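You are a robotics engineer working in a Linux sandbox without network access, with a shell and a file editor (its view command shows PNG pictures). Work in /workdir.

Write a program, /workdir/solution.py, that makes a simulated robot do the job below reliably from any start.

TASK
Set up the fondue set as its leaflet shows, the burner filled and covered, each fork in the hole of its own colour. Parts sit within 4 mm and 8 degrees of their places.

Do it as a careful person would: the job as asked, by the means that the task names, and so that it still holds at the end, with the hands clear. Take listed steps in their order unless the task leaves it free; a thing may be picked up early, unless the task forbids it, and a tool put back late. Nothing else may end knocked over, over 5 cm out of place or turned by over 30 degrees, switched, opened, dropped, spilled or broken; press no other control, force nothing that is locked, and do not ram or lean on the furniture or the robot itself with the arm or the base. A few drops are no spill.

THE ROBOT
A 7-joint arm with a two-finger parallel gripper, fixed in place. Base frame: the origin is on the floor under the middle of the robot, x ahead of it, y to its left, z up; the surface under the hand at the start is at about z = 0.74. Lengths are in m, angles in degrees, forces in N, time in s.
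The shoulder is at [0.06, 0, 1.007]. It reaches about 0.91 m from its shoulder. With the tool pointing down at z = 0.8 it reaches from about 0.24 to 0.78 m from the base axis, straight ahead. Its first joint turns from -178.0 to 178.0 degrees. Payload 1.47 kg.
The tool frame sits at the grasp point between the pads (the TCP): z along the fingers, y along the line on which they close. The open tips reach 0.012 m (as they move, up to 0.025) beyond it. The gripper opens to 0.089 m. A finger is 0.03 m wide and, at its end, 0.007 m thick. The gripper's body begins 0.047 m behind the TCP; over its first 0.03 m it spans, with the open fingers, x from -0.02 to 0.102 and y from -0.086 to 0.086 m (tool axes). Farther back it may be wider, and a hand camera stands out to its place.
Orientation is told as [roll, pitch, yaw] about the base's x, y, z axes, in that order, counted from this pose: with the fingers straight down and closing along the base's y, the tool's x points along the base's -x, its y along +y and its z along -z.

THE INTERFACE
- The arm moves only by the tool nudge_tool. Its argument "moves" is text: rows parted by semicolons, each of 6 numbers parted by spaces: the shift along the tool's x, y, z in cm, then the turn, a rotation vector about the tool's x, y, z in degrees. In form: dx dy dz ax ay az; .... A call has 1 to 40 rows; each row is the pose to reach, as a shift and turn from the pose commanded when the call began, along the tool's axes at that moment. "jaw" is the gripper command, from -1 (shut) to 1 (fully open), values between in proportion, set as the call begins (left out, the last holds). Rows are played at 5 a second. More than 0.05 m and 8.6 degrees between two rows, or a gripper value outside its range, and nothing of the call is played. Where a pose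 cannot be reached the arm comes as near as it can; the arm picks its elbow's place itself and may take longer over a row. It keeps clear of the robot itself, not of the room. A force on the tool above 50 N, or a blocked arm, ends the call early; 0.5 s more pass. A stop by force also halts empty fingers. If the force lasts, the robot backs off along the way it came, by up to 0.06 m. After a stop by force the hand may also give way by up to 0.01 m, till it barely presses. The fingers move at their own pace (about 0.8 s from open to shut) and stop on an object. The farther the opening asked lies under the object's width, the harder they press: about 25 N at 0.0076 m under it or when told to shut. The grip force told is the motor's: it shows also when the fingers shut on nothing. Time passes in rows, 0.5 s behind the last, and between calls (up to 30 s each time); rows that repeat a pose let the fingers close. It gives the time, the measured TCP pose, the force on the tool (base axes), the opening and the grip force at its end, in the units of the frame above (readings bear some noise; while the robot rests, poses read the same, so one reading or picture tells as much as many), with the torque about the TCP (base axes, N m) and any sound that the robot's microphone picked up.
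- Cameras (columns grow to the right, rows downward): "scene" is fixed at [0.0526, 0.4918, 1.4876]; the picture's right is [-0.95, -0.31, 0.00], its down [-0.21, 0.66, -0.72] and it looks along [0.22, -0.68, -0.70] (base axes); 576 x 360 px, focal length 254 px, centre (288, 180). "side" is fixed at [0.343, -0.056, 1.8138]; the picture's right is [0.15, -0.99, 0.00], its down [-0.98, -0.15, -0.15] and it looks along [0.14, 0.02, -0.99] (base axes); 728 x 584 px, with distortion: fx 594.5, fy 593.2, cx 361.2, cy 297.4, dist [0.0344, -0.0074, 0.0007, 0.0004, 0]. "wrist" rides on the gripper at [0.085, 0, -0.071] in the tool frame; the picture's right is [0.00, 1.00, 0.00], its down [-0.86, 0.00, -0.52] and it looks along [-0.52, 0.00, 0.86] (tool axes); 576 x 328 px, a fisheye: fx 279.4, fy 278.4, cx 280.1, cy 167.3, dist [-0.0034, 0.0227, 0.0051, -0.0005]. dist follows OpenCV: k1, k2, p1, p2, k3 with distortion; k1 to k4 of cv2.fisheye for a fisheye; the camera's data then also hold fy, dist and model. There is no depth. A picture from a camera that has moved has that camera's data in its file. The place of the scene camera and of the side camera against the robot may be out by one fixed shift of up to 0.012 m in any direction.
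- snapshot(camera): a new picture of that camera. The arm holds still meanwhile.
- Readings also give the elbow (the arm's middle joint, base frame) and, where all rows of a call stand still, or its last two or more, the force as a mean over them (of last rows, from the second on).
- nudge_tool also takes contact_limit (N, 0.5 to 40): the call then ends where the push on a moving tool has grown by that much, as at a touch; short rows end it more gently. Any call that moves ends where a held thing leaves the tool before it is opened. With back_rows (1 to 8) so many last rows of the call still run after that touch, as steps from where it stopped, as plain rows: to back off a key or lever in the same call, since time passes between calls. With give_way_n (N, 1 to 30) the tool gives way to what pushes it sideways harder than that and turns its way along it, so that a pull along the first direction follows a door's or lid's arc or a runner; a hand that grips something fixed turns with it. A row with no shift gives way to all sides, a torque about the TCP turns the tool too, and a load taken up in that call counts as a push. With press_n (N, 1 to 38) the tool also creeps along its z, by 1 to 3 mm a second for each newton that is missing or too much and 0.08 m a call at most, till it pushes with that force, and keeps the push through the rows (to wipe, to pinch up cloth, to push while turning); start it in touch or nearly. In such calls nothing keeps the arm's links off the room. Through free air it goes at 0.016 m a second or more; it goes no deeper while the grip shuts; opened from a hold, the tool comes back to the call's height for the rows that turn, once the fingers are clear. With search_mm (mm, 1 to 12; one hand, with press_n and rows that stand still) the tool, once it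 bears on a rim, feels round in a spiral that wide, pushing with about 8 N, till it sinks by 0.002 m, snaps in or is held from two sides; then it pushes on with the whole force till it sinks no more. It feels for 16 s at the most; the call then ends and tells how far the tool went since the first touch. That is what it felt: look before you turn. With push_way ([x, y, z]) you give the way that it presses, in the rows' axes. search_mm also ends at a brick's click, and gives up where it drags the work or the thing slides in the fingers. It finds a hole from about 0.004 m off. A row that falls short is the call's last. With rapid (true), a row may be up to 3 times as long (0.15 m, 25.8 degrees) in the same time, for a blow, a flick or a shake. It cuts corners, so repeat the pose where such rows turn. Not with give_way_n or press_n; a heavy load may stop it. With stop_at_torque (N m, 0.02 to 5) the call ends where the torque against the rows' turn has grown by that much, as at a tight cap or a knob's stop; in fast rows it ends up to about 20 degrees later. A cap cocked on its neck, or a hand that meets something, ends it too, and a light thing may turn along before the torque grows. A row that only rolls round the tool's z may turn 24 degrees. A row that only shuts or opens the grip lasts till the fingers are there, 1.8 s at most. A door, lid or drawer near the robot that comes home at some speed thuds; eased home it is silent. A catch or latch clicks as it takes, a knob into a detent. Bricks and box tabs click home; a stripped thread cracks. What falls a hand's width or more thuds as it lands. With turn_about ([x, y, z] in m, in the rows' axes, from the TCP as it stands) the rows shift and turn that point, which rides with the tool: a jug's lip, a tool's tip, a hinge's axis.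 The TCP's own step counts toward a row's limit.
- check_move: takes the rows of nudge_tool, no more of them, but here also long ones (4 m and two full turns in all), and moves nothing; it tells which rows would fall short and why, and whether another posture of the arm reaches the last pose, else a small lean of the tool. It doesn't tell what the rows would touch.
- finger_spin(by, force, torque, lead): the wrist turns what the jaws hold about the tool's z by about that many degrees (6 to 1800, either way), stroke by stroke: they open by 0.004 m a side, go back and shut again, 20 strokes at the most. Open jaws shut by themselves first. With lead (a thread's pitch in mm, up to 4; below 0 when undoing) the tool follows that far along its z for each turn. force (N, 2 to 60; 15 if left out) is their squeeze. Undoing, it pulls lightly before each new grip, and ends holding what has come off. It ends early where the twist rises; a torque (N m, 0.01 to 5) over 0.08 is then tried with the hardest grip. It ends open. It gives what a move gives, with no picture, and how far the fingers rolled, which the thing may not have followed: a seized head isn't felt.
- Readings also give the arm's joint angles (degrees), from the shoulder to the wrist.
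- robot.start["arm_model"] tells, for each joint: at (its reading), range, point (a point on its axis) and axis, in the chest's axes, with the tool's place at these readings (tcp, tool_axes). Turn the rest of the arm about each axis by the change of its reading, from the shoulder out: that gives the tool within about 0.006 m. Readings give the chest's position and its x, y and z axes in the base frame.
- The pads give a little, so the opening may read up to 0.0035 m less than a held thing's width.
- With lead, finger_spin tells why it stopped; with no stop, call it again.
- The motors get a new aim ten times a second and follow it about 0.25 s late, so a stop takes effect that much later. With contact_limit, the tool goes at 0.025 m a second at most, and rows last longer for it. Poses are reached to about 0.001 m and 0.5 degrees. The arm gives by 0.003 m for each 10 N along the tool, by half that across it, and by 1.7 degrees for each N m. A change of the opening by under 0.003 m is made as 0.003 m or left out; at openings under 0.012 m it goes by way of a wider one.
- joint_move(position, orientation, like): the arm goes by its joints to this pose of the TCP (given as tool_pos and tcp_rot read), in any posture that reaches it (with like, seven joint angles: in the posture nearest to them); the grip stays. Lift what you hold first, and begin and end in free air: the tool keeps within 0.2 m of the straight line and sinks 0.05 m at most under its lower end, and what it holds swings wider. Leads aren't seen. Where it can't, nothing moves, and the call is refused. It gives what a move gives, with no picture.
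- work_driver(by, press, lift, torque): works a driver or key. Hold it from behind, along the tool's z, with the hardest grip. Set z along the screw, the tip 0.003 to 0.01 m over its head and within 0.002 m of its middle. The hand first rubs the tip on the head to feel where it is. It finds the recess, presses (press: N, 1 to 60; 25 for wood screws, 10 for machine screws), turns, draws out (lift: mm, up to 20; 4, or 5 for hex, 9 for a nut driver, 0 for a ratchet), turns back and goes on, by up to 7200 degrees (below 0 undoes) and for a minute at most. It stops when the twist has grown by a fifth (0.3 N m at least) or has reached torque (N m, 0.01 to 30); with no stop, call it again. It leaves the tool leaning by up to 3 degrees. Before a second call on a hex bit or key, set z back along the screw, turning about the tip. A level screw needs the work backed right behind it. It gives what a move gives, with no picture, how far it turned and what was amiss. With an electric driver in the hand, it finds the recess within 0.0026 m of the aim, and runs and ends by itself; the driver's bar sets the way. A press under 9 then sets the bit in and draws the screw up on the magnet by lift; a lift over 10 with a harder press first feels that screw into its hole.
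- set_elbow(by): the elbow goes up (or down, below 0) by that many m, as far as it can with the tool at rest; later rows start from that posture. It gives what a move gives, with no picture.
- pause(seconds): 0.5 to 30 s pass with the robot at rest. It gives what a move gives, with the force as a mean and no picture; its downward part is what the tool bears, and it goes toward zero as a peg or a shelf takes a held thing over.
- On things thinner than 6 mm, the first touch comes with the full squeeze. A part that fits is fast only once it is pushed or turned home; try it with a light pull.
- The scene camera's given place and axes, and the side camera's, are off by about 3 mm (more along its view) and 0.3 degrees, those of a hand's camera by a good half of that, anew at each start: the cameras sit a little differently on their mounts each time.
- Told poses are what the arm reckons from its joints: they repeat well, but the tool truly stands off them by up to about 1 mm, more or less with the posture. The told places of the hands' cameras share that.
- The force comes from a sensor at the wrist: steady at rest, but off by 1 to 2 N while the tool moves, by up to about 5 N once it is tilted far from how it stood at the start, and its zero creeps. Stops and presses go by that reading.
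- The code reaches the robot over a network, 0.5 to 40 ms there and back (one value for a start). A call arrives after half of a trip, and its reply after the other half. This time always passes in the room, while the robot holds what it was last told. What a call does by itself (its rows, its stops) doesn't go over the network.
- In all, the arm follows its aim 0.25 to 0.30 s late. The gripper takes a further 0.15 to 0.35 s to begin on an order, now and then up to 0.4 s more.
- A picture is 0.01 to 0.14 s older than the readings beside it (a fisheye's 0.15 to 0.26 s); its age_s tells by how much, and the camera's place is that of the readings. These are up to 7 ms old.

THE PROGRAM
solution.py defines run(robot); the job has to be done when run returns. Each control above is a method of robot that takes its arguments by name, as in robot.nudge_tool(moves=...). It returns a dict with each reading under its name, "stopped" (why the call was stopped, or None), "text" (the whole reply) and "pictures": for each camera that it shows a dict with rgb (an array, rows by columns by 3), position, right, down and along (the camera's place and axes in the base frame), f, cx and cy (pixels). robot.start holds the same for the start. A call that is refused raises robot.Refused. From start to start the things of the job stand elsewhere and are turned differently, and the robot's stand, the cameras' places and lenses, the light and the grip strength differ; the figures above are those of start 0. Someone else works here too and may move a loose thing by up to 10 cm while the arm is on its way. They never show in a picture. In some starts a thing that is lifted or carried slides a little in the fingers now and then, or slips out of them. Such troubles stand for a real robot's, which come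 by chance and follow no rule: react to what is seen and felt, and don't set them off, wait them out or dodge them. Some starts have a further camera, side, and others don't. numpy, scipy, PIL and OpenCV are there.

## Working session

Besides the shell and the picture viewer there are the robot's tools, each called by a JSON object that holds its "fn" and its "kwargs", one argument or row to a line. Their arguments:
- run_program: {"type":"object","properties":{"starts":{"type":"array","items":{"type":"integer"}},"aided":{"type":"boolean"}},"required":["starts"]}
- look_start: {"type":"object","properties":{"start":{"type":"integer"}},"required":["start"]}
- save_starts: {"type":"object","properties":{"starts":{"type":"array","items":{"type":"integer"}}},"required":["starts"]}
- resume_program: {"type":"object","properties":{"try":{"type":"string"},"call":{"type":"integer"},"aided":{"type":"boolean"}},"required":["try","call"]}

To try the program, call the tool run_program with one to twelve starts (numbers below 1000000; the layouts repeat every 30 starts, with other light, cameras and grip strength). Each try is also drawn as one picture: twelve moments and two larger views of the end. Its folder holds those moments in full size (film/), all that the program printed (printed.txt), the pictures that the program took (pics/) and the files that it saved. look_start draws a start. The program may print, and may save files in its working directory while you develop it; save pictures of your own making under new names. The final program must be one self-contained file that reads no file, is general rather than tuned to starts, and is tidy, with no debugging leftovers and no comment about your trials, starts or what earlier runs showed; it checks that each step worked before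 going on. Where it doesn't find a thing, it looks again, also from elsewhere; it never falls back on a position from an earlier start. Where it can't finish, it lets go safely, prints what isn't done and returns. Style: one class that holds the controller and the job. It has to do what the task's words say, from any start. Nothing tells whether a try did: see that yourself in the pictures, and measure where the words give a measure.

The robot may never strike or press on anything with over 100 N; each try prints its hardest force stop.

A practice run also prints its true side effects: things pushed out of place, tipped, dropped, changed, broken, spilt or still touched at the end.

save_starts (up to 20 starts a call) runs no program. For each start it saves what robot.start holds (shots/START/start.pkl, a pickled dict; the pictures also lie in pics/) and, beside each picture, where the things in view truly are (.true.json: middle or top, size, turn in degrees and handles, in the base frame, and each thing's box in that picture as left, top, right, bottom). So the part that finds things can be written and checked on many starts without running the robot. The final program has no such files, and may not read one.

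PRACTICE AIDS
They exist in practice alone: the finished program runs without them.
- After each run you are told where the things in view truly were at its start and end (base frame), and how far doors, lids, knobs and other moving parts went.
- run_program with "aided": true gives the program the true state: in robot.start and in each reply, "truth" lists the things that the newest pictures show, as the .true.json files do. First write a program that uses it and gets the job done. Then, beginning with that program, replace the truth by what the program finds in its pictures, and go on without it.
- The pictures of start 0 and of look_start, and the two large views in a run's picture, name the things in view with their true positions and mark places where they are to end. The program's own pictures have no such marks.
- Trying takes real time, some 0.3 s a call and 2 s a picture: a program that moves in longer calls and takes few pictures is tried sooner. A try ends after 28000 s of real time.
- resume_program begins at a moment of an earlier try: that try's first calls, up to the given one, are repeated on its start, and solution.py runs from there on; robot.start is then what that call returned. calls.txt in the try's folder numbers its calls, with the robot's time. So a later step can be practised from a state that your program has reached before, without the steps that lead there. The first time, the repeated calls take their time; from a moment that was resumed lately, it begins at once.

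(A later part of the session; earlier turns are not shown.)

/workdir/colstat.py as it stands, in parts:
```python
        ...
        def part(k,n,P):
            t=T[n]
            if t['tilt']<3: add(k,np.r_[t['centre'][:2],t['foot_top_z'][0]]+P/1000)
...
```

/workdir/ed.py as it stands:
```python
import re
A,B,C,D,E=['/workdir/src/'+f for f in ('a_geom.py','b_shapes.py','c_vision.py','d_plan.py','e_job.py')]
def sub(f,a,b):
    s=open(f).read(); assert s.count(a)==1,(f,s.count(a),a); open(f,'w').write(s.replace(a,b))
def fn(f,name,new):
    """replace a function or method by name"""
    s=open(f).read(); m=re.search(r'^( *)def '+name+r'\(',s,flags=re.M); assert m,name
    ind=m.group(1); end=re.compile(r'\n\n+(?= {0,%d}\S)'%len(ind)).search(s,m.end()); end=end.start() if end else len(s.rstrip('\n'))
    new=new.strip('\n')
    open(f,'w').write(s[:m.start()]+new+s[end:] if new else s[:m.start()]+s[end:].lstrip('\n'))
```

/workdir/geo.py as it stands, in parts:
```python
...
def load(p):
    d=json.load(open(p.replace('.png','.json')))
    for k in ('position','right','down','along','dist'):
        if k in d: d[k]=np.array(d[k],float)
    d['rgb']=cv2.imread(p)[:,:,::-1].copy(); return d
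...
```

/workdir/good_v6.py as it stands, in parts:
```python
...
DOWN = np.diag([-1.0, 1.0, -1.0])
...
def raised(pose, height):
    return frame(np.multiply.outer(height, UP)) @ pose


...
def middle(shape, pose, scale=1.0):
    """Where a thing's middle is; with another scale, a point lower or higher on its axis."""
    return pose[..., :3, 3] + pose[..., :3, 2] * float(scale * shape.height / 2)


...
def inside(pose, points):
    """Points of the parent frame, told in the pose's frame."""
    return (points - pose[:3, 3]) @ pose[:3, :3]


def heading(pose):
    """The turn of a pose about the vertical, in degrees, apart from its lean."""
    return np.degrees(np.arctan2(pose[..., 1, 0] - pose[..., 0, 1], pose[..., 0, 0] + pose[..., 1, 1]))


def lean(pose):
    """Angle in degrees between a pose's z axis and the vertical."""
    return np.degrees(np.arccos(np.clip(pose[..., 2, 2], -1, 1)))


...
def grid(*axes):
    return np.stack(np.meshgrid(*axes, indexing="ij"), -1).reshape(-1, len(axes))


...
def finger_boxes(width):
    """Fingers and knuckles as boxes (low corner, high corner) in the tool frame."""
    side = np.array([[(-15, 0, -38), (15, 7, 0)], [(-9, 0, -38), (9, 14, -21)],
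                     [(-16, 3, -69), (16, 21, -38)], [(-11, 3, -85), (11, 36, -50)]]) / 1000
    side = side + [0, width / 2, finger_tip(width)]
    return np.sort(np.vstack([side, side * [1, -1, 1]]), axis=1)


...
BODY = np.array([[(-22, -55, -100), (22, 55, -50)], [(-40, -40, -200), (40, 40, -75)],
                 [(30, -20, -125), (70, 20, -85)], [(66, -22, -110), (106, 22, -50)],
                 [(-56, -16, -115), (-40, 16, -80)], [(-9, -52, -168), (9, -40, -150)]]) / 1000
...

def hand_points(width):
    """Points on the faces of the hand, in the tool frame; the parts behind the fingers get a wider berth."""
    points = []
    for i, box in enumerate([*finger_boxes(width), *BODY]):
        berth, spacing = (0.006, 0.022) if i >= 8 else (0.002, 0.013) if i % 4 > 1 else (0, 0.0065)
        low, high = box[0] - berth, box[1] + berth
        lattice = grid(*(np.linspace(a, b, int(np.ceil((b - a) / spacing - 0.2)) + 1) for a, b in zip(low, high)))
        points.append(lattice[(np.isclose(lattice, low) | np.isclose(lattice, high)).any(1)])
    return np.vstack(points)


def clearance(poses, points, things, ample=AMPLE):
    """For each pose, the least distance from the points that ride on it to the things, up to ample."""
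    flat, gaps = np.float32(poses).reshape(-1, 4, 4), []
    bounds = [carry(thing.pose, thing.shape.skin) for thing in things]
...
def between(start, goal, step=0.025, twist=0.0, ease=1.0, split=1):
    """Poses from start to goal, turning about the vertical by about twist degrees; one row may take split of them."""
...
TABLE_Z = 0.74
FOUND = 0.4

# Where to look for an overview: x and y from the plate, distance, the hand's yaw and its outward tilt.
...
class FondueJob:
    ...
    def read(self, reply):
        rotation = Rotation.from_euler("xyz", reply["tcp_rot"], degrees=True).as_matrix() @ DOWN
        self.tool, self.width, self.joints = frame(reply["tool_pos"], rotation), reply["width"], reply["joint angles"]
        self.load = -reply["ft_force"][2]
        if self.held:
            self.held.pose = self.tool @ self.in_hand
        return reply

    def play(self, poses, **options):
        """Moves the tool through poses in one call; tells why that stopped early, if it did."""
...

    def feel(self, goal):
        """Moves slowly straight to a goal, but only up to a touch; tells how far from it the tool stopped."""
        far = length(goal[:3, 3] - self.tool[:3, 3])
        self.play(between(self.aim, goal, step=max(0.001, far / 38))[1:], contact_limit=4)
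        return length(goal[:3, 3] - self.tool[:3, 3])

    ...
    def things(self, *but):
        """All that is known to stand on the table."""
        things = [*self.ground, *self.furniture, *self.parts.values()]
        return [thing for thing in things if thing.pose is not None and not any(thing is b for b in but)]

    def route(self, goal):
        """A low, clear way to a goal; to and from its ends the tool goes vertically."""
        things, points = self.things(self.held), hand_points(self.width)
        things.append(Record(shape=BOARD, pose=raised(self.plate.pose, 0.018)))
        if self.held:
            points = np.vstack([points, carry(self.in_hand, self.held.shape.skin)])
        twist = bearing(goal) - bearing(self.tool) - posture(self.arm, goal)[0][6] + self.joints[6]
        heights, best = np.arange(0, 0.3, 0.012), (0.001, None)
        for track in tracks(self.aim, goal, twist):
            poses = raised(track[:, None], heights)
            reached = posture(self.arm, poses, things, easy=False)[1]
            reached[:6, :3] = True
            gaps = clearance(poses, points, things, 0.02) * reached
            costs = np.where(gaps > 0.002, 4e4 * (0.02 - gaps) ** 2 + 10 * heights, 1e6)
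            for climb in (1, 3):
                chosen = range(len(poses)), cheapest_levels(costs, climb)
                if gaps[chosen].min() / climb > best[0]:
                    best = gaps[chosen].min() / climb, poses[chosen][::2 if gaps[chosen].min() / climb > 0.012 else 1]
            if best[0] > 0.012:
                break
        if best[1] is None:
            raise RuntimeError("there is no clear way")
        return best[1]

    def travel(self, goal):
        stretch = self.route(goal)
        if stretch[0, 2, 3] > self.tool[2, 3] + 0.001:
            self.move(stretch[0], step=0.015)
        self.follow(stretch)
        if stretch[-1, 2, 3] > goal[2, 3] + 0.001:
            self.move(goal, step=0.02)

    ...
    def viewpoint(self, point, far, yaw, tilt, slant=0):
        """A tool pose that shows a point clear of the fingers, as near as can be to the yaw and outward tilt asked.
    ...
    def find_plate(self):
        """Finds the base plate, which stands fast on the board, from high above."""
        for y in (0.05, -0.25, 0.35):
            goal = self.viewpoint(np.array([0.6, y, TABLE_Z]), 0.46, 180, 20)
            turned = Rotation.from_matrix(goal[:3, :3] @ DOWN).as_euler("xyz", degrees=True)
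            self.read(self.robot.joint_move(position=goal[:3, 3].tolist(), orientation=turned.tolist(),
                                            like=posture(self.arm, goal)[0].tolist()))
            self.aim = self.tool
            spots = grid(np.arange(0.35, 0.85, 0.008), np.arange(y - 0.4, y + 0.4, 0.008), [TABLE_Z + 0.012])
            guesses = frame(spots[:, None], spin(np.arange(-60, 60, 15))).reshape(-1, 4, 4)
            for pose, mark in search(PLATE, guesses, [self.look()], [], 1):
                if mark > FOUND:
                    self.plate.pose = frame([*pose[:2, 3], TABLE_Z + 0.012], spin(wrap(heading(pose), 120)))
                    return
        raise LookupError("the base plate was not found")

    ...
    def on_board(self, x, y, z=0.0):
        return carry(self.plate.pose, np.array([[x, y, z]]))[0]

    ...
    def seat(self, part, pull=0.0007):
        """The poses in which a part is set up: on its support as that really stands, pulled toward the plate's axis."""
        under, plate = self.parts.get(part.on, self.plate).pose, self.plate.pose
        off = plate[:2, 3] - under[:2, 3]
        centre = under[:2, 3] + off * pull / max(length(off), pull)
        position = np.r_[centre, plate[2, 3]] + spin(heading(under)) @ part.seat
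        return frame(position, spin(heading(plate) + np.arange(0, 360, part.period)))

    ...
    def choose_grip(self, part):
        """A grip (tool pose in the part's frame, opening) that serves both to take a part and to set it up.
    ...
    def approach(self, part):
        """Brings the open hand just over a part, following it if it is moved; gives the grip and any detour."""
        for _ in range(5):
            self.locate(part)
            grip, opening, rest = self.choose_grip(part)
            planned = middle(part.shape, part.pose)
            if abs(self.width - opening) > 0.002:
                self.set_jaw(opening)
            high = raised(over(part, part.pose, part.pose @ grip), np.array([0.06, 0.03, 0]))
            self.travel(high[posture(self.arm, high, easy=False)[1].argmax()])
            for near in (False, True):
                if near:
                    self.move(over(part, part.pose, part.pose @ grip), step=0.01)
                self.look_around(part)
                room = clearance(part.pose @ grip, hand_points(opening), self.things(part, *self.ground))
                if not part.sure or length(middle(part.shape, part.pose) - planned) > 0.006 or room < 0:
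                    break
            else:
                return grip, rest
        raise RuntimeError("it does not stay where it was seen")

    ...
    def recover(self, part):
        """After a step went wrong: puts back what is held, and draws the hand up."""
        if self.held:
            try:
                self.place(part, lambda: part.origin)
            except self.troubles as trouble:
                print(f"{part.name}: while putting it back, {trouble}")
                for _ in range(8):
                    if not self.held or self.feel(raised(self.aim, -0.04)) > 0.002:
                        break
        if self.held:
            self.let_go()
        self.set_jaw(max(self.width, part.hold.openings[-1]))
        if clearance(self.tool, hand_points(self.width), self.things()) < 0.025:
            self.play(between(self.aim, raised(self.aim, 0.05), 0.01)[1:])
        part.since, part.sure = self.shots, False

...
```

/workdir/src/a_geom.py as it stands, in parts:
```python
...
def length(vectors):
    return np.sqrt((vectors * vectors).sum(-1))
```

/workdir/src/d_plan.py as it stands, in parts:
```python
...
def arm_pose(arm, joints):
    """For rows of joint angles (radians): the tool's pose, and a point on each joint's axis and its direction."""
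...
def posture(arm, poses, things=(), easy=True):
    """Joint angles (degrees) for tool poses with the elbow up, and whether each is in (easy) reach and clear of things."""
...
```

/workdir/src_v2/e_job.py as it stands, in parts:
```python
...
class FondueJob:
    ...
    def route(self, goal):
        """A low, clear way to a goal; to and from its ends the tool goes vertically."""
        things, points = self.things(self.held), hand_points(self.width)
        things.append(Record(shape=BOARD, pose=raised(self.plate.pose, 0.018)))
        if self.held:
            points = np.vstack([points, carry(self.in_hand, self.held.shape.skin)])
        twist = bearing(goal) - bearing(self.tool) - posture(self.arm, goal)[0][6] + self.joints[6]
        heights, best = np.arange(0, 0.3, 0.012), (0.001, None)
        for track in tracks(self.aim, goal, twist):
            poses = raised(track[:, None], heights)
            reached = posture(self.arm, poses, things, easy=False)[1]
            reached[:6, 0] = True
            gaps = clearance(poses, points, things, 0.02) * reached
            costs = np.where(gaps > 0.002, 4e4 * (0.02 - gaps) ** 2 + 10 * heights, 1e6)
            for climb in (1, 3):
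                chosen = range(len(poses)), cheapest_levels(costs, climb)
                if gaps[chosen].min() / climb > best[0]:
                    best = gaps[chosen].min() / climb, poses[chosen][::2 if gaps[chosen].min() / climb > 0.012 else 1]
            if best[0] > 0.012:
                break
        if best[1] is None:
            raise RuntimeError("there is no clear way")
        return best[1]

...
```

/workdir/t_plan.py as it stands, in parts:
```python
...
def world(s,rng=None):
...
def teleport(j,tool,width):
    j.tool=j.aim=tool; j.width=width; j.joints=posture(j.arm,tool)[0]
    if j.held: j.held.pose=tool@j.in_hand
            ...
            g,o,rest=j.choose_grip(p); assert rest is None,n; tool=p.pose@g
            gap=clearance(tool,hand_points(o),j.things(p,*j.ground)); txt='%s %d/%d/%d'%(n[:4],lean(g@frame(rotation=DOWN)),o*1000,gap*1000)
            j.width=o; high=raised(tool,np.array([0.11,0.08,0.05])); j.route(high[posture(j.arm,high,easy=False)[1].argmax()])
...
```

{"fn": "run_program", "kwargs": {
  "starts": [148,122,123,124,125,126]
}}

```text
start 148: the program ran to its end; ended at 827 s after 487 calls; force stops 0; side effects: none; picture: runs/048_start148/film.png
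truly, at the start (base frame, m): burner cup middle [0.58, 0.052, 0.764], turned 166.0 degrees; fuel gel insert middle [0.586, -0.105, 0.767], turned 16.0 degrees; brass burner collar middle [0.749, 0.152, 0.764], turned -169.0 degrees; snuffer middle [0.753, -0.066, 0.764], turned 24.0 degrees; iron leg middle [0.48, 0.475, 0.805], turned -90.0 degrees; iron leg middle [0.48, 0.425, 0.805], turned -90.0 degrees; iron leg middle [0.48, 0.375, 0.805], turned -90.0 degrees; iron pot ring middle [0.59, 0.41, 0.758], turned -90.0 degrees; fondue pot middle [0.702, 0.488, 0.785], turned -90.0 degrees; fork ring middle [0.704, 0.32, 0.765], turned -90.0 degrees; red fondue fork middle [0.73, 0.03, 0.821], turned -90.0 degrees; yellow fondue fork middle [0.68, -0.015, 0.821], turned -90.0 degrees; green fondue fork middle [0.68, 0.075, 0.821], turned -90.0 degrees; blue fondue fork middle [0.73, -0.015, 0.821], turned -90.0 degrees; white fondue fork middle [0.68, 0.03, 0.821], turned -90.0 degrees; purple fondue fork middle [0.73, 0.075, 0.821], turned -90.0 degrees
truly, at the end (base frame, m): burner cup middle [0.55, 0.211, 0.773], turned 136.0 degrees; fuel gel insert middle [0.55, 0.21, 0.78], turned 31.0 degrees; brass burner collar middle [0.551, 0.21, 0.79], turned -140.0 degrees; snuffer middle [0.55, 0.209, 0.809], turned 55.0 degrees; iron leg middle [0.514, 0.271, 0.812], turned -120.0 degrees; iron leg middle [0.514, 0.149, 0.812], turned -135.0 degrees; iron leg middle [0.619, 0.21, 0.812], turned -136.0 degrees; iron pot ring middle [0.56, 0.211, 0.857], turned -90.0 degrees; fondue pot middle [0.55, 0.21, 0.889], turned -92.0 degrees; fork ring middle [0.55, 0.211, 0.929], turned -90.0 degrees; red fondue fork middle [0.55, 0.172, 0.934], turned -90.0 degrees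; yellow fondue fork middle [0.584, 0.192, 0.934], turned -90.0 degrees; green fondue fork middle [0.584, 0.23, 0.934], turned -89.0 degrees; blue fondue fork middle [0.551, 0.25, 0.934], turned -90.0 degrees; white fondue fork middle [0.516, 0.231, 0.934], turned -90.0 degrees; purple fondue fork middle [0.516, 0.192, 0.934], turned -90.0 degrees
snuffer: the fingers met something
snuffer: the fingers met something
The fondue set is set up.

start 122: the program ran to its end; ended at 817 s after 467 calls; force stops 0; side effects: none; picture: runs/048_start122/film.png
truly, at the start (base frame, m): burner cup middle [0.499, -0.031, 0.764], turned -124.0 degrees; fuel gel insert middle [0.475, -0.104, 0.767], turned -105.0 degrees; brass burner collar middle [0.721, 0.084, 0.764], turned -170.0 degrees; snuffer middle [0.613, -0.168, 0.764], turned 115.0 degrees; iron leg middle [0.48, 0.425, 0.805], turned -90.0 degrees; iron leg middle [0.48, 0.375, 0.805], turned -90.0 degrees; iron leg middle [0.48, 0.325, 0.805], turned -90.0 degrees; iron pot ring middle [0.59, 0.36, 0.758], turned -90.0 degrees; fondue pot middle [0.702, 0.438, 0.785], turned -90.0 degrees; fork ring middle [0.704, 0.27, 0.765], turned -90.0 degrees; red fondue fork middle [0.73, -0.02, 0.821], turned -90.0 degrees; yellow fondue fork middle [0.68, -0.065, 0.821], turned -90.0 degrees; green fondue fork middle [0.68, 0.025, 0.821], turned -90.0 degrees; blue fondue fork middle [0.73, -0.065, 0.821], turned -90.0 degrees; white fondue fork middle [0.68, -0.02, 0.821], turned -90.0 degrees; purple fondue fork middle [0.73, 0.025, 0.821], turned -90.0 degrees
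truly, at the end (base frame, m): burner cup middle [0.549, 0.16, 0.773], turned -124.0 degrees; fuel gel insert middle [0.549, 0.16, 0.78], turned -89.0 degrees; brass burner collar middle [0.549, 0.159, 0.79], turned 175.0 degrees; snuffer middle [0.55, 0.16, 0.809], turned 117.0 degrees; iron leg middle [0.515, 0.221, 0.812], turned -120.0 degrees; iron leg middle [0.515, 0.099, 0.812], turned -135.0 degrees; iron leg middle [0.62, 0.161, 0.812], turned -135.0 degrees; iron pot ring middle [0.56, 0.161, 0.857], turned -90.0 degrees; fondue pot middle [0.55, 0.16, 0.889], turned -93.0 degrees; fork ring middle [0.55, 0.16, 0.929], turned -90.0 degrees; red fondue fork middle [0.55, 0.121, 0.934], turned -90.0 degrees; yellow fondue fork middle [0.585, 0.141, 0.934], turned -90.0 degrees; green fondue fork middle [0.585, 0.179, 0.934], turned -90.0 degrees; blue fondue fork middle [0.55, 0.2, 0.934], turned -90.0 degrees; white fondue fork middle [0.517, 0.18, 0.934], turned -90.0 degrees; purple fondue fork middle [0.516, 0.14, 0.934], turned -90.0 degrees
snuffer: the grip missed
The fondue set is set up.

start 123: the program ran to its end; ended at 843 s after 484 calls; force stops 0; side effects: none; picture: runs/048_start123/film.png
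truly, at the start (base frame, m): burner cup middle [0.628, -0.104, 0.764], turned 87.0 degrees; fuel gel insert middle [0.525, -0.224, 0.767], turned 29.0 degrees; brass burner collar middle [0.754, -0.018, 0.764], turned -84.0 degrees; snuffer middle [0.638, -0.266, 0.764], turned 48.0 degrees; iron leg middle [0.48, 0.325, 0.805], turned -90.0 degrees; iron leg middle [0.48, 0.275, 0.805], turned -90.0 degrees; iron leg middle [0.48, 0.225, 0.805], turned -90.0 degrees; iron pot ring middle [0.59, 0.26, 0.758], turned -90.0 degrees; fondue pot middle [0.717, 0.434, 0.783], turned -171.0 degrees; fork ring middle [0.704, 0.17, 0.765], turned -90.0 degrees; red fondue fork middle [0.73, -0.12, 0.821], turned -90.0 degrees; yellow fondue fork middle [0.68, -0.165, 0.821], turned -90.0 degrees; green fondue fork middle [0.68, -0.075, 0.821], turned -90.0 degrees; blue fondue fork middle [0.73, -0.165, 0.821], turned -90.0 degrees; white fondue fork middle [0.68, -0.12, 0.821], turned -90.0 degrees; purple fondue fork middle [0.73, -0.075, 0.821], turned -90.0 degrees
truly, at the end (base frame, m): burner cup middle [0.549, 0.06, 0.773], turned 115.0 degrees; fuel gel insert middle [0.549, 0.06, 0.78], turned 58.0 degrees; brass burner collar middle [0.549, 0.06, 0.79], turned -111.0 degrees; snuffer middle [0.55, 0.06, 0.809], turned 18.0 degrees; iron leg middle [0.515, 0.121, 0.812], turned -180.0 degrees; iron leg middle [0.515, -0.001, 0.812], turned 180.0 degrees; iron leg middle [0.62, 0.06, 0.812], turned 180.0 degrees; iron pot ring middle [0.56, 0.06, 0.857], turned -90.0 degrees; fondue pot middle [0.55, 0.06, 0.889], turned 92.0 degrees; fork ring middle [0.55, 0.06, 0.929], turned -89.0 degrees; red fondue fork middle [0.551, 0.021, 0.934], turned -90.0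 degrees; yellow fondue fork middle [0.584, 0.041, 0.934], turned -90.0 degrees; green fondue fork middle [0.583, 0.08, 0.934], turned -90.0 degrees; blue fondue fork middle [0.549, 0.099, 0.934], turned -90.0 degrees; white fondue fork middle [0.516, 0.079, 0.934], turned -90.0 degrees; purple fondue fork middle [0.517, 0.04, 0.934], turned -90.0 degrees
collar: it slipped out of the fingers
collar: row 1 steps farther than a row can; nothing moved
collar: row 1 steps farther than a row can; nothing moved
The fondue set is set up.

start 124: the program ran to its end; ended at 736 s after 429 calls; force stops 0; side effects: none; picture: runs/048_start124/film.png
truly, at the start (base frame, m): burner cup middle [0.742, 0.089, 0.764], turned -35.0 degrees; fuel gel insert middle [0.478, -0.061, 0.767], turned -25.0 degrees; brass burner collar middle [0.594, -0.212, 0.764], turned 85.0 degrees; snuffer middle [0.599, -0.056, 0.764], turned -112.0 degrees; iron leg middle [0.48, 0.375, 0.805], turned -90.0 degrees; iron leg middle [0.48, 0.325, 0.805], turned -90.0 degrees; iron leg middle [0.48, 0.275, 0.805], turned -90.0 degrees; iron pot ring middle [0.59, 0.31, 0.758], turned -90.0 degrees; fondue pot middle [0.702, 0.388, 0.785], turned -90.0 degrees; fork ring middle [0.704, 0.22, 0.765], turned -90.0 degrees; red fondue fork middle [0.73, -0.07, 0.821], turned -90.0 degrees; yellow fondue fork middle [0.68, -0.115, 0.821], turned -90.0 degrees; green fondue fork middle [0.68, -0.025, 0.821], turned -90.0 degrees; blue fondue fork middle [0.73, -0.115, 0.821], turned -90.0 degrees; white fondue fork middle [0.68, -0.07, 0.821], turned -90.0 degrees; purple fondue fork middle [0.73, -0.025, 0.821], turned -90.0 degrees
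truly, at the end (base frame, m): burner cup middle [0.55, 0.11, 0.773], turned -35.0 degrees; fuel gel insert middle [0.55, 0.11, 0.78], turned -11.0 degrees; brass burner collar middle [0.55, 0.11, 0.79], turned 129.0 degrees; snuffer middle [0.551, 0.11, 0.809], turned -67.0 degrees; iron leg middle [0.515, 0.171, 0.812], turned -121.0 degrees; iron leg middle [0.515, 0.049, 0.812], turned -135.0 degrees; iron leg middle [0.62, 0.11, 0.812], turned -120.0 degrees; iron pot ring middle [0.56, 0.11, 0.857], turned -90.0 degrees; fondue pot middle [0.549, 0.11, 0.889], turned -90.0 degrees; fork ring middle [0.551, 0.11, 0.929], turned -91.0 degrees; red fondue fork middle [0.55, 0.071, 0.934], turned -90.0 degrees; yellow fondue fork middle [0.584, 0.091, 0.934], turned -90.0 degrees; green fondue fork middle [0.584, 0.129, 0.934], turned -90.0 degrees; blue fondue fork middle [0.551, 0.149, 0.934], turned -90.0 degrees; white fondue fork middle [0.517, 0.13, 0.934], turned -90.0 degrees; purple fondue fork middle [0.516, 0.091, 0.934], turned -89.0 degrees
The fondue set is set up.

start 125: the program ran to its end; ended at 818 s after 466 calls; force stops 0; side effects: none; picture: runs/048_start125/film.png
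truly, at the start (base frame, m): burner cup middle [0.492, -0.117, 0.764], turned 150.0 degrees; fuel gel insert middle [0.743, -0.234, 0.767], turned -101.0 degrees; brass burner collar middle [0.436, -0.22, 0.762], turned -155.0 degrees; snuffer middle [0.585, -0.104, 0.764], turned -23.0 degrees; iron leg middle [0.48, 0.325, 0.805], turned -90.0 degrees; iron leg middle [0.48, 0.275, 0.805], turned -90.0 degrees; iron leg middle [0.48, 0.225, 0.805], turned -90.0 degrees; iron pot ring middle [0.59, 0.26, 0.758], turned -90.0 degrees; fondue pot middle [0.717, 0.437, 0.782], turned -9.0 degrees; fork ring middle [0.704, 0.17, 0.765], turned -90.0 degrees; red fondue fork middle [0.73, -0.12, 0.821], turned -90.0 degrees; yellow fondue fork middle [0.68, -0.165, 0.821], turned -90.0 degrees; green fondue fork middle [0.68, -0.075, 0.821], turned -90.0 degrees; blue fondue fork middle [0.73, -0.165, 0.821], turned -90.0 degrees; white fondue fork middle [0.68, -0.12, 0.821], turned -90.0 degrees; purple fondue fork middle [0.73, -0.075, 0.821], turned -90.0 degrees
truly, at the end (base frame, m): burner cup middle [0.55, 0.06, 0.773], turned 146.0 degrees; fuel gel insert middle [0.55, 0.061, 0.78], turned -116.0 degrees; brass burner collar middle [0.55, 0.06, 0.79], turned -98.0 degrees; snuffer middle [0.55, 0.06, 0.809], turned -8.0 degrees; iron leg middle [0.515, 0.121, 0.812], turned -120.0 degrees; iron leg middle [0.515, -0.001, 0.812], turned -135.0 degrees; iron leg middle [0.62, 0.06, 0.812], turned -120.0 degrees; iron pot ring middle [0.56, 0.06, 0.857], turned -90.0 degrees; fondue pot middle [0.552, 0.059, 0.889], turned -88.0 degrees; fork ring middle [0.551, 0.06, 0.929], turned -89.0 degrees; red fondue fork middle [0.551, 0.02, 0.934], turned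 -90.0 degrees; yellow fondue fork middle [0.585, 0.04, 0.934], turned -90.0 degrees; green fondue fork middle [0.585, 0.079, 0.934], turned -90.0 degrees; blue fondue fork middle [0.551, 0.099, 0.934], turned -90.0 degrees; white fondue fork middle [0.517, 0.079, 0.934], turned -90.0 degrees; purple fondue fork middle [0.517, 0.04, 0.934], turned -90.0 degrees
burner cup: it slipped out of the fingers
The fondue set is set up.

start 126: the program ran to its end; ended at 744 s after 436 calls; force stops 0; side effects: none; picture: runs/048_start126/film.png
truly, at the start (base frame, m): burner cup middle [0.453, -0.087, 0.764], turned -117.0 degrees; fuel gel insert middle [0.517, -0.24, 0.767], turned 52.0 degrees; brass burner collar middle [0.699, 0.058, 0.764], turned -42.0 degrees; snuffer middle [0.565, -0.133, 0.764], turned -108.0 degrees; iron leg middle [0.48, 0.325, 0.805], turned -90.0 degrees; iron leg middle [0.48, 0.275, 0.805], turned -90.0 degrees; iron leg middle [0.48, 0.225, 0.805], turned -90.0 degrees; iron pot ring middle [0.59, 0.26, 0.758], turned -90.0 degrees; fondue pot middle [0.763, 0.387, 0.785], turned -120.0 degrees; fork ring middle [0.704, 0.17, 0.765], turned -90.0 degrees; red fondue fork middle [0.73, -0.12, 0.821], turned -90.0 degrees; yellow fondue fork middle [0.68, -0.165, 0.821], turned -90.0 degrees; green fondue fork middle [0.68, -0.075, 0.821], turned -90.0 degrees; blue fondue fork middle [0.73, -0.165, 0.821], turned -90.0 degrees; white fondue fork middle [0.68, -0.12, 0.821], turned -90.0 degrees; purple fondue fork middle [0.73, -0.075, 0.821], turned -90.0 degrees
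truly, at the end (base frame, m): burner cup middle [0.55, 0.06, 0.773], turned -102.0 degrees; fuel gel insert middle [0.55, 0.06, 0.78], turned 92.0 degrees; brass burner collar middle [0.55, 0.06, 0.79], turned -43.0 degrees; snuffer middle [0.549, 0.061, 0.809], turned -93.0 degrees; iron leg middle [0.514, 0.121, 0.812], turned -120.0 degrees; iron leg middle [0.515, -0.001, 0.812], turned -135.0 degrees; iron leg middle [0.62, 0.06, 0.812], turned -120.0 degrees; iron pot ring middle [0.56, 0.06, 0.857], turned -90.0 degrees; fondue pot middle [0.55, 0.061, 0.889], turned -90.0 degrees; fork ring middle [0.551, 0.06, 0.929], turned -90.0 degrees; red fondue fork middle [0.55, 0.021, 0.934], turned -90.0 degrees; yellow fondue fork middle [0.584, 0.04, 0.934], turned -90.0 degrees; green fondue fork middle [0.584, 0.079, 0.934], turned -90.0 degrees; blue fondue fork middle [0.55, 0.099, 0.934], turned -90.0 degrees; white fondue fork middle [0.516, 0.08, 0.934], turned -90.0 degrees; purple fondue fork middle [0.516, 0.04, 0.934], turned -90.0 degrees
The fondue set is set up.
```

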